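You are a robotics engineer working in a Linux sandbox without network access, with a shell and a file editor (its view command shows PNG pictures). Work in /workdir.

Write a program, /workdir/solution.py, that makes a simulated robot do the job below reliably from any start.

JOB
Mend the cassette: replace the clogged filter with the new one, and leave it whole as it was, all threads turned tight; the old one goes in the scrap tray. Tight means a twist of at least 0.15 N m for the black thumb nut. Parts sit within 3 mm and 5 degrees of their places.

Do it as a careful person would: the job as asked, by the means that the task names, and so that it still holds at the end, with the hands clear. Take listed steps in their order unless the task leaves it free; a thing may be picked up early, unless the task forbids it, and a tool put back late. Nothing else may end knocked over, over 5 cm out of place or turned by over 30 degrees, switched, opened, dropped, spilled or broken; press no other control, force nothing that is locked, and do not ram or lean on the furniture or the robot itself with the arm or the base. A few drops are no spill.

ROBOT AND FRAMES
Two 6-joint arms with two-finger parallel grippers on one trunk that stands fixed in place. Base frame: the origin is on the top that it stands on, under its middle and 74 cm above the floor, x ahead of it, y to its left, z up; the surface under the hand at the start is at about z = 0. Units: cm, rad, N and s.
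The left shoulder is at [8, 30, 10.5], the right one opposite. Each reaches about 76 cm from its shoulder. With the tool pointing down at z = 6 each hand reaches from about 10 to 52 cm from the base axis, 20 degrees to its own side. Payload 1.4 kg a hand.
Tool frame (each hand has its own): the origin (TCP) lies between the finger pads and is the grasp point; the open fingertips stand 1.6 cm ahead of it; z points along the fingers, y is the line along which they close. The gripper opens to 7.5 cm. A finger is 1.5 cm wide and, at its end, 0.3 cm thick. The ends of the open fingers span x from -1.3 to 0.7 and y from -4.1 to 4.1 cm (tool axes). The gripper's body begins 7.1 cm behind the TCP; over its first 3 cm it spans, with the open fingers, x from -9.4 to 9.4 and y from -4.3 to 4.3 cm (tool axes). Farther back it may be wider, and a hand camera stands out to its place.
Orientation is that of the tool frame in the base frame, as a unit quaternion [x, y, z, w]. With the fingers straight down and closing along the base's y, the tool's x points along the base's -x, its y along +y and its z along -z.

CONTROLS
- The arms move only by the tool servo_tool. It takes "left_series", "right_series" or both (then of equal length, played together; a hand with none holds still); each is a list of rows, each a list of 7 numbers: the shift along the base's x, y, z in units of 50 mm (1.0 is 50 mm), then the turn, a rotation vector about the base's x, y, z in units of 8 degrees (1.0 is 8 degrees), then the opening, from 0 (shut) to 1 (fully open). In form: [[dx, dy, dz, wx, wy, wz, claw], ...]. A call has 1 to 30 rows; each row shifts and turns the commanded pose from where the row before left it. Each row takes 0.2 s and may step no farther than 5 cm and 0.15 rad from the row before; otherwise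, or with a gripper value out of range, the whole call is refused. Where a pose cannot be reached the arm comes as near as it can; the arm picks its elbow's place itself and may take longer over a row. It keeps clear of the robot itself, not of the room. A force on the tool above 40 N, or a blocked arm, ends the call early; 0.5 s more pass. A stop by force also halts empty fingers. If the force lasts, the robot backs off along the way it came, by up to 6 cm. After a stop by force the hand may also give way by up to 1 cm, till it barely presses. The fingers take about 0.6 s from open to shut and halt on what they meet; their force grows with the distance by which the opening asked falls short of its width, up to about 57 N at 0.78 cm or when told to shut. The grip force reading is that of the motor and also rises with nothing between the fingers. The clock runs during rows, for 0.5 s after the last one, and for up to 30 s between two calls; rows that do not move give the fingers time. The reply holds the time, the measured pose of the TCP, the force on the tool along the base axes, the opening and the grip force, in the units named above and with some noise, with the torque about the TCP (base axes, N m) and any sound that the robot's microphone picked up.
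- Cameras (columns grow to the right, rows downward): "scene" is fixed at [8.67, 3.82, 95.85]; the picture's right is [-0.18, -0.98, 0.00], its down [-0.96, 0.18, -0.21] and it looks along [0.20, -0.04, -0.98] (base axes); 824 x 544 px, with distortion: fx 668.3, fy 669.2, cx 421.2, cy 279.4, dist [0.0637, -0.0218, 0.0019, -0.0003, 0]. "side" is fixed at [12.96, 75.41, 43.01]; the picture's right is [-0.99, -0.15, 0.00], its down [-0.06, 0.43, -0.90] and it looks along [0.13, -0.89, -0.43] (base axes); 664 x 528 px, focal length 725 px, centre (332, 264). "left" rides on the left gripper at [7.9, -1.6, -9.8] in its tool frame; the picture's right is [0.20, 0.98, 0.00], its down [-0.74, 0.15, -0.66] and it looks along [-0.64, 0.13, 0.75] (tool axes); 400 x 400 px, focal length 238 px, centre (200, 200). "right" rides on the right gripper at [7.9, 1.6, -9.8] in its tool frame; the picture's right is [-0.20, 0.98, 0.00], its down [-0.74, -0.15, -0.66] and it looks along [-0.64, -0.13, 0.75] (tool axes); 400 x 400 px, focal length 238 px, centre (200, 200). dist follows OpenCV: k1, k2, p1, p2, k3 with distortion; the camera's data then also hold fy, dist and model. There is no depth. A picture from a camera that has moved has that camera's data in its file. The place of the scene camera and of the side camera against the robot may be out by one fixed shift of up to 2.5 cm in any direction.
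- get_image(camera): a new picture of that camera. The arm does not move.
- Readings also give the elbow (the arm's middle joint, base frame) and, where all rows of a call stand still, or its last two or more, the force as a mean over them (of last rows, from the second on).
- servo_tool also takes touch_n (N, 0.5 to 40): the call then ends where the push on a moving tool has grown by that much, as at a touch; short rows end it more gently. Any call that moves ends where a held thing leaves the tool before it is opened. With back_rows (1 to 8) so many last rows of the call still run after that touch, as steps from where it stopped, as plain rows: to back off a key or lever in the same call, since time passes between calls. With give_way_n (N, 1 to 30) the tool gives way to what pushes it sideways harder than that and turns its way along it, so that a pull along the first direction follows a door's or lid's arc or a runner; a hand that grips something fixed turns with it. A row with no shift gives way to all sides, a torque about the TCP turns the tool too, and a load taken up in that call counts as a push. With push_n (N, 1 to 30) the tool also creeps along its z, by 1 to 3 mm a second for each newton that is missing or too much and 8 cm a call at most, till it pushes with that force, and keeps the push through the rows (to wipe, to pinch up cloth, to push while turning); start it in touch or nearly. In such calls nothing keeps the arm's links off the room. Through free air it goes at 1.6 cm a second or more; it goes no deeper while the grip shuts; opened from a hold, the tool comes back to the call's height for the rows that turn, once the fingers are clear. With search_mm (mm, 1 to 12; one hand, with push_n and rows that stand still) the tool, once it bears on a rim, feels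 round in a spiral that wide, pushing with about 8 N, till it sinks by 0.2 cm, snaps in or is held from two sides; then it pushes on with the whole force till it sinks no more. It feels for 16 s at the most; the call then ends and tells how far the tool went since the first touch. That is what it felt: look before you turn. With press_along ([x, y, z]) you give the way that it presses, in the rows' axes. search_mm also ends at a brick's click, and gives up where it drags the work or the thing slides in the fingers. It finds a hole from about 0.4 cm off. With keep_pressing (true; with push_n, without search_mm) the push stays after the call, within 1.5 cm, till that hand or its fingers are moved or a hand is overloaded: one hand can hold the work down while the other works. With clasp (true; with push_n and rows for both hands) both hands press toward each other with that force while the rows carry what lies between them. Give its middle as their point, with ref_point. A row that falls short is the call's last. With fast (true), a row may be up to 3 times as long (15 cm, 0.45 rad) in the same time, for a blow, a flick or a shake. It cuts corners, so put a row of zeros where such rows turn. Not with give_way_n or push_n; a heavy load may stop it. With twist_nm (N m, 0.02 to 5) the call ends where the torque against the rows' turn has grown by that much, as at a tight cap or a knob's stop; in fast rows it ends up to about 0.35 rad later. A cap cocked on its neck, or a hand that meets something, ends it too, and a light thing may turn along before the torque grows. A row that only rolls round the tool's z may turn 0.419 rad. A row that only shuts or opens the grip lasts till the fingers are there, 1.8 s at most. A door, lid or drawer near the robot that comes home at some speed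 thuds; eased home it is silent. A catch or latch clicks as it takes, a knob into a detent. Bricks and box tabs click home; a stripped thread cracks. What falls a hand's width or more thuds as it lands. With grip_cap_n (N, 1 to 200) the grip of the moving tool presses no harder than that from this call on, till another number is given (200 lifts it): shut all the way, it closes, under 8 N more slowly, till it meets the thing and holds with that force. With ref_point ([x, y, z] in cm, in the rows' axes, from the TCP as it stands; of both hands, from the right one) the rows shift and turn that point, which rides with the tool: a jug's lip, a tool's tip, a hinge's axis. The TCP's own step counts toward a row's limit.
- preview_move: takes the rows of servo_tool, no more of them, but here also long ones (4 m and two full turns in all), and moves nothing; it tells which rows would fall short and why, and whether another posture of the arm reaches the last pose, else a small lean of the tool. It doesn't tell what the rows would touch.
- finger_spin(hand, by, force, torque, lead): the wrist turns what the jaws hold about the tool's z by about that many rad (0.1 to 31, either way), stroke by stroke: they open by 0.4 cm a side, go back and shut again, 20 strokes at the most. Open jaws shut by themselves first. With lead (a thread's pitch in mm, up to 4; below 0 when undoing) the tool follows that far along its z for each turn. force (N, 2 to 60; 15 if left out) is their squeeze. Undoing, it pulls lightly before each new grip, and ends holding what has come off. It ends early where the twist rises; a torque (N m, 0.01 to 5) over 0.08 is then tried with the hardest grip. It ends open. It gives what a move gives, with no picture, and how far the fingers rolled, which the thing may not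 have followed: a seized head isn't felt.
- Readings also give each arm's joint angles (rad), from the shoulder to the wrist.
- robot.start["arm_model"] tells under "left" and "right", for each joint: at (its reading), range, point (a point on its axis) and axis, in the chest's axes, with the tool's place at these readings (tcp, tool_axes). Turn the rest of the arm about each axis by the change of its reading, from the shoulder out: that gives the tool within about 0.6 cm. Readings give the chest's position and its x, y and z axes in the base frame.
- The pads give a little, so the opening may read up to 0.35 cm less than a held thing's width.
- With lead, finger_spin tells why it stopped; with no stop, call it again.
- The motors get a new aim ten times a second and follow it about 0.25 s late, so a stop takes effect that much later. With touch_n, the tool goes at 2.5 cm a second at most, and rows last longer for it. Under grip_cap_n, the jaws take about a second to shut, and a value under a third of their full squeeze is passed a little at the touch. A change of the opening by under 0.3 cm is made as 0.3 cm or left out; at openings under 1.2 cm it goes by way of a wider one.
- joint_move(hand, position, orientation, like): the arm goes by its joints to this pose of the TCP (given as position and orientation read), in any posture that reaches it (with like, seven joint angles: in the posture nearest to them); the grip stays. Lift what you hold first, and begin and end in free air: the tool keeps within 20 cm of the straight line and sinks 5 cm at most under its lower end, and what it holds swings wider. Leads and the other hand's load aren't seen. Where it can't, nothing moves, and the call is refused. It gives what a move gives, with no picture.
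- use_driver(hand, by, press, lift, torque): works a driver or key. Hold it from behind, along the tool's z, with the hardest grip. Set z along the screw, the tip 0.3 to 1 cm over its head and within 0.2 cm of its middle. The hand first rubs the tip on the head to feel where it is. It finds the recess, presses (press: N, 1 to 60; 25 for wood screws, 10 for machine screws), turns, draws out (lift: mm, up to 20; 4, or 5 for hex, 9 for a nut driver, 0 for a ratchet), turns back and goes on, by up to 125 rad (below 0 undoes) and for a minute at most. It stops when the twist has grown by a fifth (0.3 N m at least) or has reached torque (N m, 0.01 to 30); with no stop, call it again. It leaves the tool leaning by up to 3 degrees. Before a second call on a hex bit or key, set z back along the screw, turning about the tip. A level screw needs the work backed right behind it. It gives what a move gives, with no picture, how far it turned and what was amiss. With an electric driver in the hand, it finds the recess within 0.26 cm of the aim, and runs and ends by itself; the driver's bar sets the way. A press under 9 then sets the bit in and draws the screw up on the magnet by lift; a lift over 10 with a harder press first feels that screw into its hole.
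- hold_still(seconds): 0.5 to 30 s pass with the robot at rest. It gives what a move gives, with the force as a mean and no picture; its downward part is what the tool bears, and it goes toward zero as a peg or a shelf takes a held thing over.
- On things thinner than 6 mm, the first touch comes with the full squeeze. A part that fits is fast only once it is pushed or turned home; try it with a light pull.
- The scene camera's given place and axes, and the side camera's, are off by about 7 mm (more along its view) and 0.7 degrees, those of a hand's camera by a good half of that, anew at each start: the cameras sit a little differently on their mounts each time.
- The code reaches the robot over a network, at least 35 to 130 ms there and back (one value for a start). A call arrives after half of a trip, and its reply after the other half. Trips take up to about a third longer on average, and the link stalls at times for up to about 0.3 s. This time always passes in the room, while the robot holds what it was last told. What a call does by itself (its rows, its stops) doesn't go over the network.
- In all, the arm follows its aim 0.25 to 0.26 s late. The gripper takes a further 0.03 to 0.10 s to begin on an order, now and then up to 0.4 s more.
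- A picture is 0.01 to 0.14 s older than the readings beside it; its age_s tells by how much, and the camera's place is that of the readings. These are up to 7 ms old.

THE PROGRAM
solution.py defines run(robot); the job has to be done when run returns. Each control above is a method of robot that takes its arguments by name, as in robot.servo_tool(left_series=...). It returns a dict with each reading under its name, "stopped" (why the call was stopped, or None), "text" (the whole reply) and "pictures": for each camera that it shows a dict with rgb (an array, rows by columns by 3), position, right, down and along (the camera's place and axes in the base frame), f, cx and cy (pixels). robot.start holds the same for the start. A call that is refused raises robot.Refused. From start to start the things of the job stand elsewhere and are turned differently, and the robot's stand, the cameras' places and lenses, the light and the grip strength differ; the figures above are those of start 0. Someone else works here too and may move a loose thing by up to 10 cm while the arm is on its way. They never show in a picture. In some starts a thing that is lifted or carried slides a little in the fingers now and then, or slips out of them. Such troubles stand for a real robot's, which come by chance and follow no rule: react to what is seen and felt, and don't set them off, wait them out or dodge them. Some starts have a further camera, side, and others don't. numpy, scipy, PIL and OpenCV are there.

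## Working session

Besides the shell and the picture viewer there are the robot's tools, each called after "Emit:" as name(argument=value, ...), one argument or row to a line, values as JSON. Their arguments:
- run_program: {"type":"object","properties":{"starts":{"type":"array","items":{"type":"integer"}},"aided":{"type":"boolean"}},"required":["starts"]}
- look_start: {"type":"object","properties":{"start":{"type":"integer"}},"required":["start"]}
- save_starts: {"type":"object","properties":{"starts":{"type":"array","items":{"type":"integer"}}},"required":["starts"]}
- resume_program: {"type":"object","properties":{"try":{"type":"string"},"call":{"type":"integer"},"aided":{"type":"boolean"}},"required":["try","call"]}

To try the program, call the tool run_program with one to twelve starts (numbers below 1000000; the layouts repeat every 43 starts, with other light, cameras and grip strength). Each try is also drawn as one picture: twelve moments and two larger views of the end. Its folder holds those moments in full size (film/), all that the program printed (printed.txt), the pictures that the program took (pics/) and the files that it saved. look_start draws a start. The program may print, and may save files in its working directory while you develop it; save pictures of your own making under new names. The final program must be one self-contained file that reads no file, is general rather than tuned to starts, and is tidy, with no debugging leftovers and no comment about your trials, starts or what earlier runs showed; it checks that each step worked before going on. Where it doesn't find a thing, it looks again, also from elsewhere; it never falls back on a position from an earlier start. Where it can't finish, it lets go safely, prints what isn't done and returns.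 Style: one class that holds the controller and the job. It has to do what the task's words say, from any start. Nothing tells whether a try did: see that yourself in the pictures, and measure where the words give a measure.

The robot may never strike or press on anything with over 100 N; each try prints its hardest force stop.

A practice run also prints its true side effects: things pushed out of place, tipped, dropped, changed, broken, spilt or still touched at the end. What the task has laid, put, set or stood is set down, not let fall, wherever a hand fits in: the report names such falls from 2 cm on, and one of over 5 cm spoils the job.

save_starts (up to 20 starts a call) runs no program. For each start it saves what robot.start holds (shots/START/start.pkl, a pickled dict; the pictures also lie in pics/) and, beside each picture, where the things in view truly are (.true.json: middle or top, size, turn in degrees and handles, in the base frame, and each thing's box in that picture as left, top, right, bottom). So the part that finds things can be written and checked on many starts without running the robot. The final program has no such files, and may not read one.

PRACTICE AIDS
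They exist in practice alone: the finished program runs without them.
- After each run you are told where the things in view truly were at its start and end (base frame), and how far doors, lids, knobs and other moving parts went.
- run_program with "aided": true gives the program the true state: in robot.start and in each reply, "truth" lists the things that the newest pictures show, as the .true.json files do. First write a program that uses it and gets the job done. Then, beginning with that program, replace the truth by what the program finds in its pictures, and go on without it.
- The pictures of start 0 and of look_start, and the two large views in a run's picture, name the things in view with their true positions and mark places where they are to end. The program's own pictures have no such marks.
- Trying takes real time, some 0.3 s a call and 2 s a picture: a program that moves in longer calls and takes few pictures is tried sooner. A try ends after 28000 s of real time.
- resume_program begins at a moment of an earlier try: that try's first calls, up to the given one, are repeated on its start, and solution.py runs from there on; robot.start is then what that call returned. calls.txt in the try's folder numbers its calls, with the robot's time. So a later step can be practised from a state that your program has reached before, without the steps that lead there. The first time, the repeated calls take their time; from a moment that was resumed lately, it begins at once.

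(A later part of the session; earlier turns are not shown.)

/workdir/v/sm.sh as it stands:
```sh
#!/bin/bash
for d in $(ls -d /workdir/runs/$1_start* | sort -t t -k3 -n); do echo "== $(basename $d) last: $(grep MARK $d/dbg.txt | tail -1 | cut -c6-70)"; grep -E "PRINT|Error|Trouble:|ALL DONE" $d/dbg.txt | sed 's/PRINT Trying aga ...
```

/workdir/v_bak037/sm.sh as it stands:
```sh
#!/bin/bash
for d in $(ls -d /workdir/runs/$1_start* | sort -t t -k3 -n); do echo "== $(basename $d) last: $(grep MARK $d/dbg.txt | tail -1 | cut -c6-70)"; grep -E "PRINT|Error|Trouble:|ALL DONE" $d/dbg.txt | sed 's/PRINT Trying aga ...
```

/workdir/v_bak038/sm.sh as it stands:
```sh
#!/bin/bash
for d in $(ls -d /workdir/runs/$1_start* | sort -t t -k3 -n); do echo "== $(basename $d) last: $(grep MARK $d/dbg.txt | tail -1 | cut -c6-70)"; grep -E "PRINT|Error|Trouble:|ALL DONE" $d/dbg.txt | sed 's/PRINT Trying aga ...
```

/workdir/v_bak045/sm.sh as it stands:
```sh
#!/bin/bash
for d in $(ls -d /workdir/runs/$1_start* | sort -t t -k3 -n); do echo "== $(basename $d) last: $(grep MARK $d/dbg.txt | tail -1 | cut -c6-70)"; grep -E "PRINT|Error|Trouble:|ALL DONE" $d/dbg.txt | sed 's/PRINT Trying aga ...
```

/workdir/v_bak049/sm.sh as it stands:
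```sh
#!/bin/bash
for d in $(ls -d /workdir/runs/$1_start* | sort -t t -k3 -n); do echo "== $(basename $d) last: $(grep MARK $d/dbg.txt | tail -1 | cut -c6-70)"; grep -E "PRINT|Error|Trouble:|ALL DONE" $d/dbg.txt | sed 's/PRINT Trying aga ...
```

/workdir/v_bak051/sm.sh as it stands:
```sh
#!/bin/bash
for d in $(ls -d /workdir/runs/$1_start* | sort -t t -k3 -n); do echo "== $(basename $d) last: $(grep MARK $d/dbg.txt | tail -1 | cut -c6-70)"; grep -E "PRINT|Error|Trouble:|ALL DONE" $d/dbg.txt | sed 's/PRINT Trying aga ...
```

Emit:
run_program(
  starts=[127,128,131,135,139,143,147,149,152,154,158,163],
  aided=true,
)

```text
start 127: the program ran to its end; ended at 1784 s after 890 calls; force stops 0; side effects: none; picture: runs/053_start127/film.png
truly, at the start (base frame, cm): cassette frame middle [39.1, -5.3, 2.8], turned -127.0 degrees; carbon pad middle [39.1, -5.3, 0.7], turned -127.0 degrees; new filter middle [17.0, 5.0, 0.8], turned -132.0 degrees; dust screen middle [39.1, -5.3, 3.1], turned -127.0 degrees; grille middle [39.1, -5.3, 3.9], turned -127.0 degrees; black thumb nut middle [45.2, 2.7, 5.0], turned -127.0 degrees; black thumb nut middle [33.1, -13.3, 5.0], turned -127.0 degrees; clogged filter middle [39.1, -5.3, 1.9], turned -127.0 degrees; battery lid middle [38.7, 39.2, 1.7], turned -90.0 degrees; black battery middle [31.9, 37.0, 1.5], turned -90.0 degrees; scrap tray middle [29.3, -26.5, 1.4], turned -100.0 degrees; black battery middle [31.9, 41.4, 1.5], turned -90.0 degrees; parts board middle [32.9, 44.2, 0.8], turned -90.0 degrees; infrared window middle [25.3, 39.2, 1.4], turned -87.0 degrees; circuit board middle [35.9, 49.3, 2.1], turned -92.0 degrees; key mat middle [26.1, 49.4, 1.2], turned -90.0 degrees
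truly, at the end (base frame, cm): cassette frame middle [39.2, -5.1, 2.8], turned -127.0 degrees; carbon pad middle [39.2, -5.1, 0.7], turned -127.0 degrees; new filter middle [39.2, -5.1, 1.9], turned -127.0 degrees; dust screen middle [39.3, -5.1, 3.1], turned -127.0 degrees; grille middle [39.3, -5.1, 3.9], turned -127.0 degrees; black thumb nut middle [45.2, 2.9, 5.0], turned 46.0 degrees; black thumb nut middle [33.1, -13.1, 5.0], turned -14.0 degrees; clogged filter middle [28.8, -26.5, 1.2], turned 170.0 degrees; scrap tray top [29.3, -26.5, 0.4], turned -100.0 degrees; infrared window middle [25.3, 39.2, 1.4], turned -87.0 degrees; black battery middle [31.9, 37.0, 1.5], turned -90.0 degrees; black battery middle [31.9, 41.4, 1.5], turned -90.0 degrees; parts board middle [32.9, 44.2, 0.8], turned -90.0 degrees; key mat middle [26.1, 49.4, 1.2], turned -90.0 degrees; battery lid middle [38.7, 39.2, 1.7], turned -90.0 degrees; scrap tray middle [29.3, -26.5, 1.4], turned -100.0 degrees

start 128: the program ran to its end; ended at 1688 s after 813 calls; force stops 0; side effects: none; picture: runs/053_start128/film.png
truly, at the start (base frame, cm): cassette frame middle [21.8, -7.9, 2.8], turned -38.0 degrees; carbon pad middle [21.8, -7.9, 0.7], turned -38.0 degrees; new filter middle [28.6, 17.0, 0.8], turned -89.0 degrees; dust screen middle [21.8, -7.9, 3.1], turned -38.0 degrees; grille middle [21.8, -7.9, 3.9], turned -38.0 degrees; black thumb nut middle [13.9, -1.8, 5.0], turned -38.0 degrees; black thumb nut middle [29.7, -14.1, 5.0], turned -38.0 degrees; clogged filter middle [21.8, -7.9, 1.9], turned -38.0 degrees; scrap tray top [28.0, -25.1, 0.4], turned -91.0 degrees; battery lid middle [33.7, 34.2, 1.7], turned -90.0 degrees; black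 battery middle [26.9, 32.0, 1.5], turned -90.0 degrees; scrap tray middle [28.0, -25.1, 1.4], turned -91.0 degrees; black battery middle [26.9, 36.4, 1.5], turned -90.0 degrees; parts board middle [27.9, 39.2, 0.8], turned -90.0 degrees; circuit board middle [30.9, 44.3, 2.1], turned -92.0 degrees; infrared window middle [20.3, 34.2, 1.4], turned -87.0 degrees
truly, at the end (base frame, cm): cassette frame middle [21.9, -8.1, 2.8], turned -38.0 degrees; carbon pad middle [21.9, -8.1, 0.7], turned -38.0 degrees; new filter middle [21.9, -8.0, 1.9], turned -38.0 degrees; dust screen middle [21.9, -8.0, 3.1], turned -38.0 degrees; grille middle [22.0, -8.1, 3.9], turned -38.0 degrees; black thumb nut middle [14.0, -1.9, 5.0], turned -45.0 degrees; black thumb nut middle [29.7, -14.3, 5.0], turned 164.0 degrees; clogged filter middle [27.9, -25.0, 1.2], turned 179.0 degrees; scrap tray top [28.0, -25.1, 0.4], turned -91.0 degrees; black battery middle [26.9, 36.4, 1.5], turned -90.0 degrees; parts board middle [27.9, 39.2, 0.8], turned -90.0 degrees; black battery middle [26.9, 32.0, 1.5], turned -90.0 degrees; infrared window middle [20.3, 34.2, 1.4], turned -87.0 degrees; circuit board middle [30.9, 44.3, 2.1], turned -92.0 degrees; battery lid middle [33.7, 34.2, 1.7], turned -90.0 degrees; key mat middle [21.1, 44.4, 1.2], turned -90.0 degrees

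start 131: the program ran to its end; ended at 1769 s after 864 calls; force stops 0; side effects: none; picture: runs/053_start131/film.png
truly, at the start (base frame, cm): cassette frame middle [22.7, -4.9, 2.8], turned -82.0 degrees; new filter middle [40.8, 18.0, 0.8], turned -45.0 degrees; dust screen middle [22.7, -4.9, 3.1], turned -82.0 degrees; grille middle [22.7, -4.9, 3.9], turned -82.0 degrees; black thumb nut middle [21.3, 5.0, 5.0], turned -82.0 degrees; black thumb nut middle [24.1, -14.8, 5.0], turned -82.0 degrees; clogged filter middle [22.7, -4.9, 1.9], turned -82.0 degrees; scrap tray top [26.6, -28.1, 0.4], turned -109.0 degrees; battery lid middle [38.7, 39.2, 1.7], turned -90.0 degrees; black battery middle [31.9, 37.0, 1.5], turned -90.0 degrees; black battery middle [31.9, 41.4, 1.5], turned -90.0 degrees; scrap tray middle [26.6, -28.1, 1.4], turned -109.0 degrees; parts board middle [32.9, 44.2, 0.8], turned -90.0 degrees; infrared window middle [25.3, 39.2, 1.4], turned -87.0 degrees; circuit board middle [35.9, 49.3, 2.1], turned -92.0 degrees; key mat middle [26.1, 49.4, 1.2], turned -90.0 degrees
truly, at the end (base frame, cm): cassette frame middle [22.7, -4.8, 2.8], turned -83.0 degrees; carbon pad middle [22.7, -4.7, 0.7], turned -83.0 degrees; new filter middle [22.7, -4.8, 1.9], turned -83.0 degrees; dust screen middle [22.7, -4.8, 3.1], turned -83.0 degrees; grille middle [22.7, -4.7, 3.9], turned -83.0 degrees; black thumb nut middle [21.5, 5.2, 5.0], turned 177.0 degrees; black thumb nut middle [23.9, -14.7, 5.0], turned 153.0 degrees; clogged filter middle [26.0, -28.0, 1.2], turned 169.0 degrees; scrap tray top [26.6, -28.1, 0.4], turned -109.0 degrees; infrared window middle [25.3, 39.2, 1.4], turned -87.0 degrees; black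 battery middle [31.9, 37.0, 1.5], turned -90.0 degrees; black battery middle [31.9, 41.4, 1.5], turned -90.0 degrees; scrap tray middle [26.6, -28.1, 1.4], turned -109.0 degrees; key mat middle [26.1, 49.4, 1.2], turned -90.0 degrees; parts board middle [32.9, 44.2, 0.8], turned -90.0 degrees; battery lid middle [38.7, 39.2, 1.7], turned -90.0 degrees

start 135: the program ran to its end; ended at 1741 s after 856 calls; force stops 0; side effects: none; picture: runs/053_start135/film.png
truly, at the start (base frame, cm): cassette frame middle [38.9, 3.1, 2.8], turned -76.0 degrees; carbon pad middle [38.9, 3.1, 0.7], turned -76.0 degrees; new filter middle [20.1, 20.8, 0.8], turned -12.0 degrees; dust screen middle [38.9, 3.1, 3.1], turned -76.0 degrees; grille middle [38.9, 3.1, 3.9], turned -76.0 degrees; black thumb nut middle [36.5, 12.8, 5.0], turned -76.0 degrees; black thumb nut middle [41.3, -6.6, 5.0], turned -76.0 degrees; clogged filter middle [38.9, 3.1, 1.9], turned -76.0 degrees; scrap tray top [27.6, -25.8, 0.4], turned -97.0 degrees; battery lid middle [38.7, 39.2, 1.7], turned -90.0 degrees; black battery middle [31.9, 37.0, 1.5], turned -90.0 degrees; scrap tray middle [27.6, -25.8, 1.4], turned -97.0 degrees; black battery middle [31.9, 41.4, 1.5], turned -90.0 degrees; parts board middle [32.9, 44.2, 0.8], turned -90.0 degrees; infrared window middle [25.3, 39.2, 1.4], turned -87.0 degrees; circuit board middle [35.9, 49.3, 2.1], turned -92.0 degrees
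truly, at the end (base frame, cm): cassette frame middle [39.0, 2.8, 2.8], turned -76.0 degrees; carbon pad middle [39.0, 2.8, 0.7], turned -76.0 degrees; new filter middle [39.0, 2.8, 1.9], turned -76.0 degrees; dust screen middle [39.0, 2.7, 3.1], turned -77.0 degrees; grille middle [39.0, 2.8, 3.9], turned -77.0 degrees; black thumb nut middle [36.6, 12.5, 5.0], turned 108.0 degrees; black thumb nut middle [41.3, -7.0, 5.0], turned 95.0 degrees; clogged filter middle [27.3, -25.7, 1.2], turned 173.0 degrees; scrap tray top [27.6, -25.8, 0.4], turned -97.0 degrees; infrared window middle [25.3, 39.2, 1.4], turned -87.0 degrees; black battery middle [31.9, 37.0, 1.5], turned -90.0 degrees; black battery middle [31.9, 41.4, 1.5], turned -90.0 degrees; parts board middle [32.9, 44.2, 0.8], turned -90.0 degrees; key mat middle [26.1, 49.4, 1.2], turned -90.0 degrees; battery lid middle [38.7, 39.2, 1.7], turned -90.0 degrees; scrap tray middle [27.6, -25.8, 1.4], turned -97.0 degrees

start 139: the program ran to its end; ended at 1010 s after 512 calls; force stops 0; side effects: fc nut0 is still touched; picture: runs/053_start139/film.png
truly, at the start (base frame, cm): cassette frame middle [32.7, -0.1, 2.8], turned -62.0 degrees; carbon pad middle [32.7, -0.1, 0.7], turned -62.0 degrees; new filter middle [18.4, 7.3, 0.8], turned -98.0 degrees; dust screen middle [32.7, -0.1, 3.1], turned -62.0 degrees; grille middle [32.7, -0.1, 3.9], turned -62.0 degrees; black thumb nut middle [28.0, 8.7, 5.0], turned -62.0 degrees; black thumb nut middle [37.3, -9.0, 5.0], turned -62.0 degrees; clogged filter middle [32.7, -0.1, 1.9], turned -62.0 degrees; scrap tray top [30.0, -18.7, 0.4], turned -89.0 degrees; scrap tray middle [30.0, -18.7, 1.4], turned -89.0 degrees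; battery lid middle [33.7, 44.2, 1.7], turned -90.0 degrees; black battery middle [26.9, 42.0, 1.5], turned -90.0 degrees; filter cassette leaflet middle [56.1, 14.6, 13.3], turned -89.0 degrees; black battery middle [26.9, 46.4, 1.5], turned -90.0 degrees; parts board middle [27.9, 49.2, 0.8], turned -90.0 degrees; infrared window middle [20.3, 44.2, 1.4], turned -87.0 degrees
truly, at the end (base frame, cm): cassette frame middle [28.6, 1.3, 2.8], turned -88.0 degrees; carbon pad middle [28.6, 1.3, 0.7], turned -88.0 degrees; new filter middle [28.6, 1.4, 1.9], turned -89.0 degrees; dust screen middle [28.6, 1.4, 3.1], turned -88.0 degrees; grille middle [28.6, 1.3, 3.9], turned -89.0 degrees; black thumb nut middle [29.0, 20.7, 0.7], turned -143.0 degrees; black thumb nut middle [18.1, -7.5, 0.7], turned -162.0 degrees; clogged filter middle [29.9, -18.7, 1.2], turned -179.0 degrees; scrap tray top [30.0, -18.7, 0.4], turned -89.0 degrees; black battery middle [26.9, 42.0, 1.5], turned -90.0 degrees; scrap tray middle [30.0, -18.7, 1.4], turned -89.0 degrees; battery lid middle [33.7, 44.2, 1.7], turned -90.0 degrees; infrared window middle [20.3, 44.2, 1.4], turned -87.0 degrees; black battery middle [26.9, 46.4, 1.5], turned -90.0 degrees; filter cassette leaflet middle [56.1, 14.6, 13.3], turned -89.0 degrees; parts board middle [27.9, 49.2, 0.8], turned -90.0 degrees

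start 143: the program ran to its end; ended at 1727 s after 845 calls; force stops 0; side effects: none; picture: runs/053_start143/film.png
truly, at the start (base frame, cm): cassette frame middle [28.7, 0.7, 2.8], turned -147.0 degrees; carbon pad middle [28.7, 0.7, 0.7], turned -147.0 degrees; new filter middle [34.5, 20.7, 0.8], turned 13.0 degrees; dust screen middle [28.7, 0.7, 3.1], turned -147.0 degrees; grille middle [28.7, 0.7, 3.9], turned -147.0 degrees; black thumb nut middle [37.1, 6.1, 5.0], turned -147.0 degrees; black thumb nut middle [20.3, -4.8, 5.0], turned -147.0 degrees; clogged filter middle [28.7, 0.7, 1.9], turned -147.0 degrees; scrap tray top [31.5, -18.0, 0.4], turned -73.0 degrees; scrap tray middle [31.5, -18.0, 1.4], turned -73.0 degrees; battery lid middle [38.7, 44.2, 1.7], turned -90.0 degrees; black battery middle [31.9, 42.0, 1.5], turned -90.0 degrees; black battery middle [31.9, 46.4, 1.5], turned -90.0 degrees; infrared window middle [25.3, 44.2, 1.4], turned -87.0 degrees; parts board middle [32.9, 49.2, 0.8], turned -90.0 degrees; circuit board middle [35.9, 54.3, 2.1], turned -92.0 degrees
truly, at the end (base frame, cm): cassette frame middle [28.6, 0.7, 2.8], turned -146.0 degrees; carbon pad middle [28.7, 0.8, 0.7], turned -146.0 degrees; new filter middle [28.7, 0.7, 1.9], turned -146.0 degrees; dust screen middle [28.6, 0.7, 3.1], turned -146.0 degrees; grille middle [28.7, 0.8, 3.9], turned -146.0 degrees; black thumb nut middle [37.0, 6.3, 5.0], turned 25.0 degrees; black thumb nut middle [20.3, -4.8, 5.0], turned 55.0 degrees; clogged filter middle [31.6, -17.9, 1.2], turned -162.0 degrees; scrap tray top [31.5, -18.0, 0.4], turned -73.0 degrees; parts board middle [32.9, 49.2, 0.8], turned -90.0 degrees; key mat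 middle [26.1, 54.4, 1.2], turned -90.0 degrees; circuit board middle [35.9, 54.3, 2.1], turned -92.0 degrees; scrap tray middle [31.5, -18.0, 1.4], turned -73.0 degrees; remote control leaflet middle [58.3, 66.0, 13.3], turned -90.0 degrees

start 147: the program ran to its end; ended at 1639 s after 826 calls; force stops 0; side effects: none; picture: runs/053_start147/film.png
truly, at the start (base frame, cm): cassette frame middle [27.7, -1.0, 2.8], turned -69.0 degrees; carbon pad middle [27.7, -1.0, 0.7], turned -69.0 degrees; new filter middle [15.8, 23.7, 0.8], turned -85.0 degrees; dust screen middle [27.7, -1.0, 3.1], turned -69.0 degrees; grille middle [27.7, -1.0, 3.9], turned -69.0 degrees; black thumb nut middle [24.1, 8.3, 5.0], turned -69.0 degrees; black thumb nut middle [31.4, -10.3, 5.0], turned -69.0 degrees; clogged filter middle [27.7, -1.0, 1.9], turned -69.0 degrees; scrap tray top [28.5, -20.7, 0.4], turned -94.0 degrees; battery lid middle [28.7, 39.2, 1.7], turned -90.0 degrees; scrap tray middle [28.5, -20.7, 1.4], turned -94.0 degrees; black battery middle [21.9, 37.0, 1.5], turned -90.0 degrees; black battery middle [21.9, 41.4, 1.5], turned -90.0 degrees; parts board middle [22.9, 44.2, 0.8], turned -90.0 degrees; filter cassette leaflet middle [54.0, 8.1, 13.3], turned -89.0 degrees; circuit board middle [25.9, 49.3, 2.1], turned -92.0 degrees
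truly, at the end (base frame, cm): cassette frame middle [27.7, -1.0, 2.8], turned -69.0 degrees; carbon pad middle [27.7, -1.0, 0.7], turned -69.0 degrees; new filter middle [27.7, -1.0, 1.9], turned -69.0 degrees; dust screen middle [27.7, -1.0, 3.1], turned -69.0 degrees; grille middle [27.7, -0.9, 3.9], turned -69.0 degrees; black thumb nut middle [24.1, 8.4, 5.0], turned -156.0 degrees; black thumb nut middle [31.2, -10.3, 5.0], turned 85.0 degrees; clogged filter middle [28.4, -20.8, 1.2], turned 177.0 degrees; scrap tray top [28.5, -20.8, 0.4], turned -94.0 degrees; battery lid middle [28.7, 39.2, 1.7], turned -90.0 degrees; black battery middle [21.9, 37.0, 1.5], turned -90.0 degrees; black battery middle [21.9, 41.4, 1.5], turned -90.0 degrees; parts board middle [22.9, 44.2, 0.8], turned -90.0 degrees; infrared window middle [15.3, 39.2, 1.4], turned -87.0 degrees; circuit board middle [25.9, 49.3, 2.1], turned -92.0 degrees; key mat middle [16.1, 49.4, 1.2], turned -90.0 degrees

start 149: the program ran to its end; ended at 2177 s after 1115 calls; force stops 0; side effects: fc nut0 is still touched; picture: runs/053_start149/film.png
truly, at the start (base frame, cm): cassette frame middle [19.0, -6.4, 2.8], turned -103.0 degrees; carbon pad middle [19.0, -6.4, 0.7], turned -103.0 degrees; new filter middle [30.6, 16.5, 0.8], turned 171.0 degrees; dust screen middle [19.0, -6.4, 3.1], turned -103.0 degrees; grille middle [19.0, -6.4, 3.9], turned -103.0 degrees; black thumb nut middle [21.3, 3.4, 5.0], turned -103.0 degrees; black thumb nut middle [16.7, -16.1, 5.0], turned -103.0 degrees; clogged filter middle [19.0, -6.4, 1.9], turned -103.0 degrees; scrap tray top [28.7, -31.7, 0.4], turned -120.0 degrees; battery lid middle [33.7, 34.2, 1.7], turned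 -90.0 degrees; scrap tray middle [28.7, -31.7, 1.4], turned -120.0 degrees; black battery middle [26.9, 32.0, 1.5], turned -90.0 degrees; black battery middle [26.9, 36.4, 1.5], turned -90.0 degrees; parts board middle [27.9, 39.2, 0.8], turned -90.0 degrees; circuit board middle [30.9, 44.3, 2.1], turned -92.0 degrees; infrared window middle [20.3, 34.2, 1.4], turned -87.0 degrees
truly, at the end (base frame, cm): cassette frame middle [22.6, 30.2, 4.3], turned -124.0 degrees; carbon pad middle [22.8, 30.2, 2.2], turned -124.0 degrees; new filter middle [22.6, 30.2, 3.3], turned 56.0 degrees; dust screen middle [22.5, 30.2, 4.6], turned -124.0 degrees; grille middle [22.4, 30.1, 5.3], turned -124.0 degrees; black thumb nut middle [27.8, 38.4, 7.5], turned 68.0 degrees; black thumb nut middle [23.8, -29.7, 2.7], turned 114.0 degrees; clogged filter middle [28.7, -31.7, 1.2], turned 150.0 degrees; scrap tray top [28.7, -31.7, 0.4], turned -120.0 degrees; black battery middle [26.8, 36.3, 1.7], turned -94.0 degrees; black battery middle [27.4, 35.1, 1.3], turned -95.0 degrees; parts board middle [28.0, 39.2, 0.8], turned -90.0 degrees; circuit board middle [30.9, 44.4, 2.1], turned -92.0 degrees; battery lid middle [33.8, 34.2, 1.7], turned -90.0 degrees; infrared window middle [20.1, 34.7, 1.4], turned -94.0 degrees; key mat middle [21.2, 44.4, 1.2], turned -90.0 degrees

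start 152: the program ran to its end; ended at 3509 s after 1650 calls; force stops 0; side effects: fc nut0 is still touched; fc nut1 is still touched; picture: runs/053_start152/film.png
truly, at the start (base frame, cm): cassette frame middle [27.7, -28.3, 2.8], turned -85.0 degrees; carbon pad middle [27.7, -28.3, 0.7], turned -85.0 degrees; new filter middle [13.2, -10.9, 0.8], turned 146.0 degrees; dust screen middle [27.7, -28.3, 3.1], turned -85.0 degrees; grille middle [27.7, -28.3, 3.9], turned -85.0 degrees; black thumb nut middle [26.9, -18.4, 5.0], turned -85.0 degrees; black thumb nut middle [28.6, -38.3, 5.0], turned -85.0 degrees; clogged filter middle [27.7, -28.3, 1.9], turned -85.0 degrees; circuit board middle [35.9, 19.3, 2.1], turned -92.0 degrees; remote control leaflet middle [58.3, 31.0, 13.3], turned -90.0 degrees; front shell middle [32.4, 43.3, 2.2], turned -89.0 degrees; parts board middle [32.9, 14.2, 0.8], turned -90.0 degrees; key mat middle [26.1, 19.4, 1.2], turned -90.0 degrees; filter cassette leaflet middle [61.8, -27.6, 13.3], turned -94.0 degrees; black battery middle [31.9, 11.4, 1.5], turned -90.0 degrees; battery lid middle [38.7, 9.2, 1.7], turned -90.0 degrees
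truly, at the end (base frame, cm): cassette frame middle [25.9, -10.0, 2.8], turned -86.0 degrees; carbon pad middle [25.9, -10.1, 0.7], turned -86.0 degrees; new filter middle [25.9, -10.0, 1.9], turned -86.0 degrees; dust screen middle [26.0, -10.1, 3.1], turned -86.0 degrees; grille middle [26.0, -10.1, 3.9], turned -86.0 degrees; black thumb nut middle [25.3, 0.0, 5.0], turned -116.0 degrees; black thumb nut middle [26.7, -19.9, 6.4], turned 94.0 degrees; clogged filter middle [34.7, -57.1, 1.2], turned 152.0 degrees; scrap tray top [34.5, -57.5, 0.4], turned -118.0 degrees; infrared window middle [25.3, 9.2, 1.4], turned -87.0 degrees; black battery middle [31.9, 7.0, 1.5], turned -90.0 degrees; black battery middle [31.9, 11.4, 1.5], turned -90.0 degrees; battery lid middle [38.7, 9.2, 1.7], turned -90.0 degrees; parts board middle [32.9, 14.2, 0.8], turned -90.0 degrees; key mat middle [26.1, 19.4, 1.2], turned -90.0 degrees; circuit board middle [35.9, 19.3, 2.1], turned -92.0 degrees

start 154: the program ran to its end; ended at 1100 s after 539 calls; force stops 0; side effects: none; picture: runs/053_start154/film.png
truly, at the start (base frame, cm): cassette frame middle [30.2, -5.8, 2.8], turned -15.0 degrees; carbon pad middle [30.2, -5.8, 0.7], turned -15.0 degrees; new filter middle [19.7, 19.9, 0.8], turned 123.0 degrees; dust screen middle [30.2, -5.8, 3.1], turned -15.0 degrees; grille middle [30.2, -5.8, 3.9], turned -15.0 degrees; black thumb nut middle [20.5, -3.3, 5.0], turned -15.0 degrees; black thumb nut middle [39.9, -8.4, 5.0], turned -15.0 degrees; clogged filter middle [30.2, -5.8, 1.9], turned -15.0 degrees; scrap tray top [40.2, -27.0, 0.4], turned -73.0 degrees; scrap tray middle [40.2, -27.0, 1.4], turned -73.0 degrees; battery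 lid middle [38.7, 39.2, 1.7], turned -90.0 degrees; black battery middle [31.9, 37.0, 1.5], turned -90.0 degrees; black battery middle [31.9, 41.4, 1.5], turned -90.0 degrees; parts board middle [32.9, 44.2, 0.8], turned -90.0 degrees; infrared window middle [25.3, 39.2, 1.4], turned -87.0 degrees; circuit board middle [35.9, 49.3, 2.1], turned -92.0 degrees
truly, at the end (base frame, cm): cassette frame middle [27.8, -1.7, 2.8], turned -69.0 degrees; carbon pad middle [27.8, -1.7, 0.7], turned -69.0 degrees; new filter middle [27.8, -1.7, 1.9], turned 111.0 degrees; dust screen middle [27.9, -1.7, 3.1], turned -69.0 degrees; grille middle [20.6, -10.7, 0.4], turned -56.0 degrees; black thumb nut middle [37.8, 28.8, 0.7], turned -125.0 degrees; black thumb nut middle [25.8, -38.6, 0.7], turned -138.0 degrees; clogged filter middle [40.5, -26.7, 1.2], turned -163.0 degrees; scrap tray top [40.2, -27.0, 0.4], turned -73.0 degrees; infrared window middle [25.3, 39.2, 1.4], turned -87.0 degrees; black battery middle [31.9, 37.0, 1.5], turned -90.0 degrees; black battery middle [31.9, 41.4, 1.5], turned -90.0 degrees; key mat middle [26.1, 49.4, 1.2], turned -90.0 degrees; parts board middle [32.9, 44.2, 0.8], turned -90.0 degrees; battery lid middle [38.7, 39.2, 1.7], turned -90.0 degrees; circuit board middle [35.9, 49.3, 2.1], turned -92.0 degrees

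start 158: the program ran to its end; ended at 1632 s after 811 calls; force stops 0; side effects: none; picture: runs/053_start158/film.png
truly, at the start (base frame, cm): cassette frame middle [36.9, 7.0, 2.8], turned -153.0 degrees; carbon pad middle [36.9, 7.0, 0.7], turned -153.0 degrees; new filter middle [41.4, 24.7, 0.8], turned 164.0 degrees; dust screen middle [36.9, 7.0, 3.1], turned -153.0 degrees; grille middle [36.9, 7.0, 3.9], turned -153.0 degrees; black thumb nut middle [45.8, 11.5, 5.0], turned -153.0 degrees; black thumb nut middle [27.9, 2.5, 5.0], turned -153.0 degrees; clogged filter middle [36.9, 7.0, 1.9], turned -153.0 degrees; battery lid middle [38.7, 39.2, 1.7], turned -90.0 degrees; black battery middle [31.9, 37.0, 1.5], turned -90.0 degrees; scrap tray middle [30.2, -23.9, 1.4], turned -97.0 degrees; black battery middle [31.9, 41.4, 1.5], turned -90.0 degrees; parts board middle [32.9, 44.2, 0.8], turned -90.0 degrees; infrared window middle [25.3, 39.2, 1.4], turned -87.0 degrees; circuit board middle [35.9, 49.3, 2.1], turned -92.0 degrees; key mat middle [26.1, 49.4, 1.2], turned -90.0 degrees
truly, at the end (base frame, cm): cassette frame middle [36.9, 6.9, 2.8], turned -153.0 degrees; carbon pad middle [36.9, 7.0, 0.7], turned -153.0 degrees; new filter middle [36.9, 6.9, 1.9], turned 27.0 degrees; dust screen middle [36.9, 6.9, 3.1], turned -153.0 degrees; grille middle [36.9, 6.9, 3.9], turned -153.0 degrees; black thumb nut middle [45.8, 11.4, 5.0], turned 124.0 degrees; black thumb nut middle [27.9, 2.5, 5.0], turned -59.0 degrees; clogged filter middle [30.4, -23.9, 1.2], turned 173.0 degrees; scrap tray top [30.2, -23.9, 0.4], turned -97.0 degrees; infrared window middle [25.3, 39.2, 1.4], turned -87.0 degrees; black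 battery middle [31.9, 37.0, 1.5], turned -90.0 degrees; black battery middle [31.9, 41.4, 1.5], turned -90.0 degrees; parts board middle [32.9, 44.2, 0.8], turned -90.0 degrees; key mat middle [26.1, 49.4, 1.2], turned -90.0 degrees; battery lid middle [38.7, 39.2, 1.7], turned -90.0 degrees; circuit board middle [35.9, 49.3, 2.1], turned -92.0 degrees

start 163: the program ran to its end; ended at 1697 s after 855 calls; force stops 0; side effects: none; picture: runs/053_start163/film.png
truly, at the start (base frame, cm): cassette frame middle [37.7, 5.6, 2.8], turned -101.0 degrees; carbon pad middle [37.7, 5.6, 0.7], turned -101.0 degrees; new filter middle [19.9, 8.9, 0.8], turned 73.0 degrees; dust screen middle [37.7, 5.6, 3.1], turned -101.0 degrees; grille middle [37.7, 5.6, 3.9], turned -101.0 degrees; black thumb nut middle [39.7, 15.4, 5.0], turned -101.0 degrees; black thumb nut middle [35.7, -4.2, 5.0], turned -101.0 degrees; clogged filter middle [37.7, 5.6, 1.9], turned -101.0 degrees; scrap tray top [25.7, -20.2, 0.4], turned -59.0 degrees; battery lid middle [38.7, 39.2, 1.7], turned -90.0 degrees; black battery middle [31.9, 37.0, 1.5], turned -90.0 degrees; black battery middle [31.9, 41.4, 1.5], turned -90.0 degrees; parts board middle [32.9, 44.2, 0.8], turned -90.0 degrees; infrared window middle [25.3, 39.2, 1.4], turned -87.0 degrees; scrap tray middle [25.7, -20.2, 1.4], turned -59.0 degrees; circuit board middle [35.9, 49.3, 2.1], turned -92.0 degrees
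truly, at the end (base frame, cm): cassette frame middle [37.7, 5.4, 2.8], turned -101.0 degrees; carbon pad middle [37.7, 5.3, 0.7], turned -101.0 degrees; new filter middle [37.7, 5.4, 1.9], turned 79.0 degrees; dust screen middle [37.8, 5.4, 3.1], turned -102.0 degrees; grille middle [37.8, 5.4, 3.9], turned -102.0 degrees; black thumb nut middle [39.7, 15.2, 5.0], turned 153.0 degrees; black thumb nut middle [35.7, -4.4, 5.0], turned 57.0 degrees; clogged filter middle [25.4, -20.1, 1.2], turned -149.0 degrees; scrap tray top [25.7, -20.2, 0.4], turned -59.0 degrees; infrared window middle [25.3, 39.2, 1.4], turned -87.0 degrees; black battery middle [31.9, 37.0, 1.5], turned -90.0 degrees; black battery middle [31.9, 41.4, 1.5], turned -90.0 degrees; parts board middle [32.9, 44.2, 0.8], turned -90.0 degrees; key mat middle [26.1, 49.4, 1.2], turned -90.0 degrees; battery lid middle [38.7, 39.2, 1.7], turned -90.0 degrees; circuit board middle [35.9, 49.3, 2.1], turned -92.0 degrees
```

```bash
cd /workdir/v; ./sm.sh 053 120 16 | grep -v "slipped out"; cd ../runs; for s in 139 154; do tail -14 053_start$s/dbg.txt | cut -c1-220; done
```

```text
== 053_start127 last: put the cassette back in its place call 889 t 1779.50 cpu 50.51 1
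      1 PRINT DROP grille [28.28 -2.11  5.93 75.  ]
      1 PRINT DROP clogged filter [28.17 -2.16  2.33 74.76]
      1 PRINT DROP left nut [  26.78    3.88    7.23 -164.79]
      1 the right hand did not get its grip.
      1 the right nut was not where it had been.
      1 ALL DONE
== 053_start128 last: put the cassette back in its place call 812 t 1682.00 cpu 51.29 1
      1 PRINT DROP clogged filter [  25.52  -21.75    7.09 -154.13]
      1 PRINT DROP screen [ 37.2  -36.98   5.79   7.49]
      1 PRINT DROP grille [ 36.77  14.06   1.86 -88.44]
      1 ALL DONE
== 053_start131 last: put the cassette back in its place call 863 t 1763.90 cpu 54.74 1
      1 PRINT DROP grille [ 23.45   9.35   7.2  -75.22]
      1 the right hand did not get its grip.
      1 PRINT DROP screen [ 14.04  -4.84   7.05 -91.03]
      1 PRINT DROP clogged filter [ 26.66 -28.06   6.99 169.26]
      1 ALL DONE
== 053_start135 last: put the cassette back in its place call 855 t 1736.40 cpu 47.96 1
      1 PRINT DROP right nut [32.6  -9.94  6.91 41.69]
      1 PRINT DROP grille [ 19.11  -2.79   6.85 -76.31]
      1 PRINT DROP left nut [31.97 -2.42  7.29 73.46]
      1 the left hand did not get its grip.
      1 ALL DONE
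== 053_start139 last: put in the grille call 499 t 984.90 cpu 32.69 10:46:48
      1 PRINT DROP screen [  35.15  -29.82    7.42 -170.93]
      1 PRINT DROP left nut [28.02 20.94 -0.04  0.85]
      1 KeyError: 'left nut'
== 053_start143 last: put the cassette back in its place call 844 t 1721.90 cpu 51.11 1
      1 PRINT DROP new filter [ 24.28   1.62   7.08 -91.22]
      1 PRINT DROP screen [ 37.97 -28.77   6.91  14.08]
      1 PRINT DROP left nut [ 28.83  12.98   7.34 -20.32]
      1 ALL DONE
== 053_start147 last: put the cassette back in its place call 825 t 1634.20 cpu 48.56 1
      1 PRINT DROP right nut [ 19.14  -9.99   6.9  -14.03]
      1 PRINT DROP new filter [ 20.1    3.06   7.74 -15.04]
      1 PRINT DROP grille [ 36.04  17.06   0.68 -81.22]
      1 ALL DONE
== 053_start149 last: tighten the left nut call 730 t 1386.80 cpu 40.03 10:56:15
      1 PRINT DROP screen [23.46 14.85  7.2  68.16]
      1 PRINT DROP new filter [ 19.72  -0.53   7.05 -10.16]
      1 the left hand did not get its grip.
      1 the left nut was not where it had been.
      1 PRINT DROP right nut [ 23.49 -32.65   7.42  -6.92]
      1 the right hand did not arrive (it lags behind).
      1 the right nut was not where it had been.
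      1 the place meant for the right nut is not free.
      4 the grille cannot be found.
      1 <run_path>.Trouble: the grille cannot be found
== 053_start152 last: tighten the left nut call 665 t 1325.20 cpu 42.81 10:54:34
      1 PRINT DROP left nut [19.83 12.6   7.04 11.2 ]
      1 PRINT DROP new filter [ 23.34 -10.72   6.9  -33.64]
      1 PRINT DROP right nut [28.49 -3.37  7.22 12.61]
      3 the right hand lost hold of its nut.
      2 the right hand lost hold of its nut.
      1 the right hand lost hold of its nut.
      1 <run_path>.Trouble: the right nut did not run down its thread
== 053_start154 last: put in the screen call 448 t 927.40 cpu 28.33 10:44:18
      1 PRINT DROP new filter [ 19.95  19.39   1.96 -57.77]
      1 PRINT DROP grille [ 25.3   -9.25   7.09 -72.01]
      1 something is in the way of the right hand.
      7 the right hand did not arrive (it lags behind).
      1 <run_path>.Trouble: the right hand did not arrive (it lags behind)
== 053_start158 last: put the cassette back in its place call 810 t 1626.20 cpu 50.61 1
      1 PRINT DROP screen [ 26.7  -35.97   7.29   4.5 ]
      1 PRINT DROP new filter [ 28.02   1.85   7.26 -20.26]
      1 PRINT DROP right nut [ 28.34   1.38   7.37 -76.71]
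      1 ALL DONE
== 053_start163 last: put the cassette back in its place call 854 t 1691.90 cpu 54.87 1
      1 PRINT DROP grille [27.92  2.96  5.81 69.61]
      1 PRINT DROP screen [ 31.25 -20.57   6.95  34.33]
      1 PRINT DROP new filter [ 27.6    3.11   7.12 157.81]
      1 the left hand did not get its grip.
      1 the grille was not where it had been.
      1 ALL DONE
  File "solution.py", line 1214, in take
    self.lift(hand, thing, plan.grip)
    ~~~~~~~~~^^^^^^^^^^^^^^^^^^^^^^^^
  File "solution.py", line 1234, in lift
    self.rise(hand, max(straight, 1.5))
    ~~~~~~~~~^^^^^^^^^^^^^^^^^^^^^^^^^^
  File "solution.py", line 545, in rise
    self.move(hand, top, .6)
    ~~~~~~~~~^^^^^^^^^^^^^^^
  File "solution.py", line 1768, in _move
    DROPS[n]-=T*2
    ~~~~~^^^
KeyError: 'left nut'

    ~~~~~~~~~~~^^^^^^^^^^^^^^^^^^^^^^^^^^^^^^^^^^
  File "solution.py", line 556, in travel
    self.cross(hand, goal)
    ~~~~~~~~~~^^^^^^^^^^^^
  File "solution.py", line 566, in cross
    self.move(hand, stop)
    ~~~~~~~~~^^^^^^^^^^^^
  File "solution.py", line 1769, in _move
    CassetteJob.move(s,h,goal,step)
    ~~~~~~~~~~~~~~~~^^^^^^^^^^^^^^^
  File "solution.py", line 503, in move
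    raise Trouble(f"the {hand} hand did not arrive ({stop or 'it lags behind'})")
<run_path>.Trouble: the right hand did not arrive (it lags behind)
```

```bash
cd /workdir/runs; n=$(grep -n "DROP right nut" 053_start149/dbg.txt | cut -d: -f1); sed -n "$((n-8)),$((n+75))p" 053_start149/dbg.txt | grep -v "  grasp [0-9]" | cut -c1-190
```

```text
   recognise view right nut -> 0.11
   grasp right [ 23.   -42.87   1.55 171.33] 2.60 20 @ 734 1397.20
    settle right [ 23.   -42.87   3.05 171.33] 0.20 -> 0.07
    descend right [ 23.   -42.87   1.85 171.33] 0.40 -> -0.14
    settle right [ 23.   -42.87   1.85 171.33] 0.15 -> 0.12
    descend right [ 23.   -42.87   1.3  171.33] -> 0.32
  locate right grille 2 @ 745 1417.00
PRINT DROP right nut [ 23.49 -32.65   7.42  -6.92]
    truth [('black', 21.1, 9.0, 5.0, 177.0, 0), ('black', 23.8, -29.7, 2.7, 114.0, 180)]
PRINT Trying again: the right nut slipped out of the right hand.
find right nut @ 752 1427.10
 locate right right nut 2 @ 752 1427.10
  recognise view right nut -> None
  recognise view right nut -> None
  recognise view right nut -> None
   !! 759 1437.90 {'right hand out of reach, approached as far as the arm can': "row 11 (row 11: the arm would meet the robot's body; short by 0.2 cm and 0.07 rad)"}
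PRINT Trying again: the right hand did not arrive (it lags behind).
find right nut @ 759 1437.90
 locate right right nut 2 @ 759 1437.90
  recognise view right nut -> None
  recognise view right nut -> None
  recognise view right nut -> None
  recognise view right nut -> None
 locate left right nut 2 @ 767 1449.70
 search right nut .. @ 767 1449.70
  locate left right nut 2 @ 771 1459.80
      learn 120 shown 1.00 share 1.00 u 7 [-0.9  -3.37  2.89 -0.02 -0.02  0.01]
   recognise view right nut -> 4.50
      learn 121 shown 1.00 share 1.00 u 5 [-0.12  0.12  0.5  -0.    0.1   0.05]
   recognise view right nut -> 0.52
      learn 122 shown 1.00 share 1.00 u 0 [ 0.01 -0.01 -0.05 -0.03 -0.02 -0.02]
   recognise view right nut -> 0.05
find grille @ 778 1473.90
 locate right grille 1 @ 778 1473.90
     learn 123 shown 1.00 share 0.99 u 14 [-0.2  -0.09  0.06  0.02 -0.23 -4.26]
  recognise view grille -> 0.81
screw_on right @ 781 1482.40
 start_nut right @ 781 1482.40
  take right nut .. .. @ 781 1482.40
      learn 124 shown 1.00 share 1.00 u 2 [-0.24  0.    0.01 -0.   -0.    0.14]
   recognise view right nut -> 0.10
   grasp right [22.08  8.97  6.12 -7.14] 2.60 20 @ 784 1488.80
    settle right [22.08  8.97  7.62 -7.14] 0.20 -> 0.09
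    descend right [22.08  8.97  6.12 -7.14] 0.40 -> 0.04
    settle right [22.08  8.97  6.12 -7.14] 0.15 -> 0.13
  locate right grille 2 @ 794 1505.50
   recognise view grille -> None
   recognise view grille -> None
   recognise view grille -> None
   !! 802 1523.30 {'stopped': 'stopped in row 7 (right hand): the held thing left the tool; the commanded pose is now the measured one'}
PRINT Trying again: the right nut slipped out of the right hand.
find right nut @ 806 1528.80
 locate right right nut 2 @ 806 1528.80
     learn 129 shown 1.00 share 1.00 u 0 [ 0.22 -0.09  0.43 -0.08 -0.05 -0.01]
  recognise view right nut -> 4.72
     learn 130 shown 1.00 share 0.96 u 5 [ 0.31 -0.05  0.43  0.05  0.18  7.  ]
  recognise view right nut -> 0.56
     learn 131 shown 1.00 share 1.00 u 1 [-0.04  0.03  0.04 -0.08  0.15  6.4 ]
  recognise view right nut -> 0.10
find grille @ 812 1534.60
 locate right grille 1 @ 812 1534.60
     learn 132 shown 0.90 share 0.98 u 3 [ 0.    0.    0.02  0.58  0.35 -0.  ]
  recognise view grille -> 13.31
     learn 133 shown 1.00 share 0.98 u 9 [-0.04 -0.12 -0.1  -0.05  0.17 -0.02]
  recognise view grille -> 0.15
screw_on right @ 816 1540.50
 find grille @ 816 1540.50
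  locate right grille 1 @ 816 1540.50
      learn 134 shown 1.00 share 0.98 u 0 [ 0.01 -0.01 -0.02 -0.01  0.04  0.01]
   recognise view grille -> 0.02
 work_place  -> [29.   2.   1.8]
 shift_cassette [29.   2.   1.8] @ 818 1541.90
     learn 135 shown 0.93 share 0.98 u 9 [ 0.08 -0.02  0.08 -0.04 -0.07 -0.04]
  recognise view grille -> 0.03
  grasp right [ 20.45  -9.47   3.8  -75.13] 5.60 40 2.40 @ 821 1544.90
   settle right [ 20.45  -9.47   6.2  -75.13] 0.20 -> 0.08
   descend right [ 20.45  -9.47   3.8  -75.13] 0.40 -> 0.07
   settle right [ 20.45  -9.47   3.8  -75.13] 0.15 -> 0.10
  descend right [ 28.72   1.93   3.7  -76.79] -> 0.10
```

```bash
cd /workdir/runs; n=$(grep -n "DROP grille" 053_start154/dbg.txt | cut -d: -f1); sed -n "$((n-2)),$((n+45))p" 053_start154/dbg.txt | grep -v "  grasp [0-9]" | cut -c1-200
```

```text
     learn 82 shown 0.55 share 0.92 u 1 [-0.01 -0.14  0.03  0.17  0.    0.39]
  recognise view screen -> 0.18
PRINT DROP grille [ 25.3   -9.25   7.09 -72.01]
    truth [('grill', 22.9, -10.0, 0.4, -64.0, 0)]
PRINT Trying again: the grille slipped out of the right hand.
find grille @ 472 976.10
 locate right grille 2 @ 472 976.10
     learn 83 shown 0.82 share 1.00 u 1 [ 0.13 -2.86 -0.01 -0.11  0.17  6.65]
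  recognise view grille -> 3.86
     learn 84 shown 1.00 share 1.00 u 2 [ 0.04 -0.02  0.02 -0.09 -0.13 -0.08]
  recognise view grille -> 0.05
build_in grille @ 476 985.20
 take grille .. @ 476 985.20
     learn 85 shown 0.65 share 1.00 u 2 [ 0.06 -0.02  0.02  0.03 -0.1   0.09]
  recognise view grille -> 0.07
  grasp right [ 25.19 -16.14   1.59 114.86] 5.60 20 @ 479 990.50
PRINT Trying again: something is in the way of the right hand.
build_in grille @ 487 1003.40
 take grille .. @ 487 1003.40
  drag_clear grille @ 487 1003.40
      learn 86 shown 1.00 share 1.00 u 4 [-0.15 -0.02 -0.11  0.16  0.29 -0.31]
   recognise view grille -> 0.06
   descend left [20.82 -6.72  1.65 24.88] 0.40 -> 0.80
   find grille left @ 502 1038.40
    locate left grille 2 @ 502 1038.40
        learn 87 shown 1.00 share 1.00 u 1 [-0.3   0.89  0.01  0.06 -0.1   8.21]
     recognise view grille -> 2.17
        learn 88 shown 1.00 share 1.00 u 2 [-0.04  0.04  0.03 -0.06  0.05  0.08]
     recognise view grille -> 0.05
   locate left screen @ 507 1052.10
       learn 89 shown 1.00 share 1.00 u 0 [-0.   -0.    0.07  0.01 -0.17 -0.  ]
    recognise view screen -> 1.22
PRINT Trying again: the right hand did not arrive (it lags behind).
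build_in grille @ 513 1069.30
 take grille .. @ 513 1069.30
PRINT Trying again: the right hand did not arrive (it lags behind).
build_in grille @ 518 1077.30
 take grille .. @ 518 1077.30
PRINT Trying again: the right hand did not arrive (it lags behind).
build_in grille @ 521 1081.70
 take grille .. @ 521 1081.70
   !! 523 1084.30 {'right hand out of reach, approached as far as the arm can': "row 4 (row 4: the arm would meet the robot's body; short by 0.4 cm and 0.0 rad)"}
PRINT Trying again: the right hand did not arrive (it lags behind).
   !! 524 1085.20 {'right hand out of reach, approached as far as the arm can': "row 1 (row 1: the arm would meet the robot's body; short by 0.5 cm and 0.0 rad)"}
   !! 525 1086.00 {'right hand out of reach, approached as far as the arm can': "row 1 (row 1: the arm would meet the robot's body; short by 1.7 cm and 0.0 rad)"}
build_in grille @ 525 1086.00
 take grille .. @ 525 1086.00
  drag_clear grille @ 525 1086.00
```

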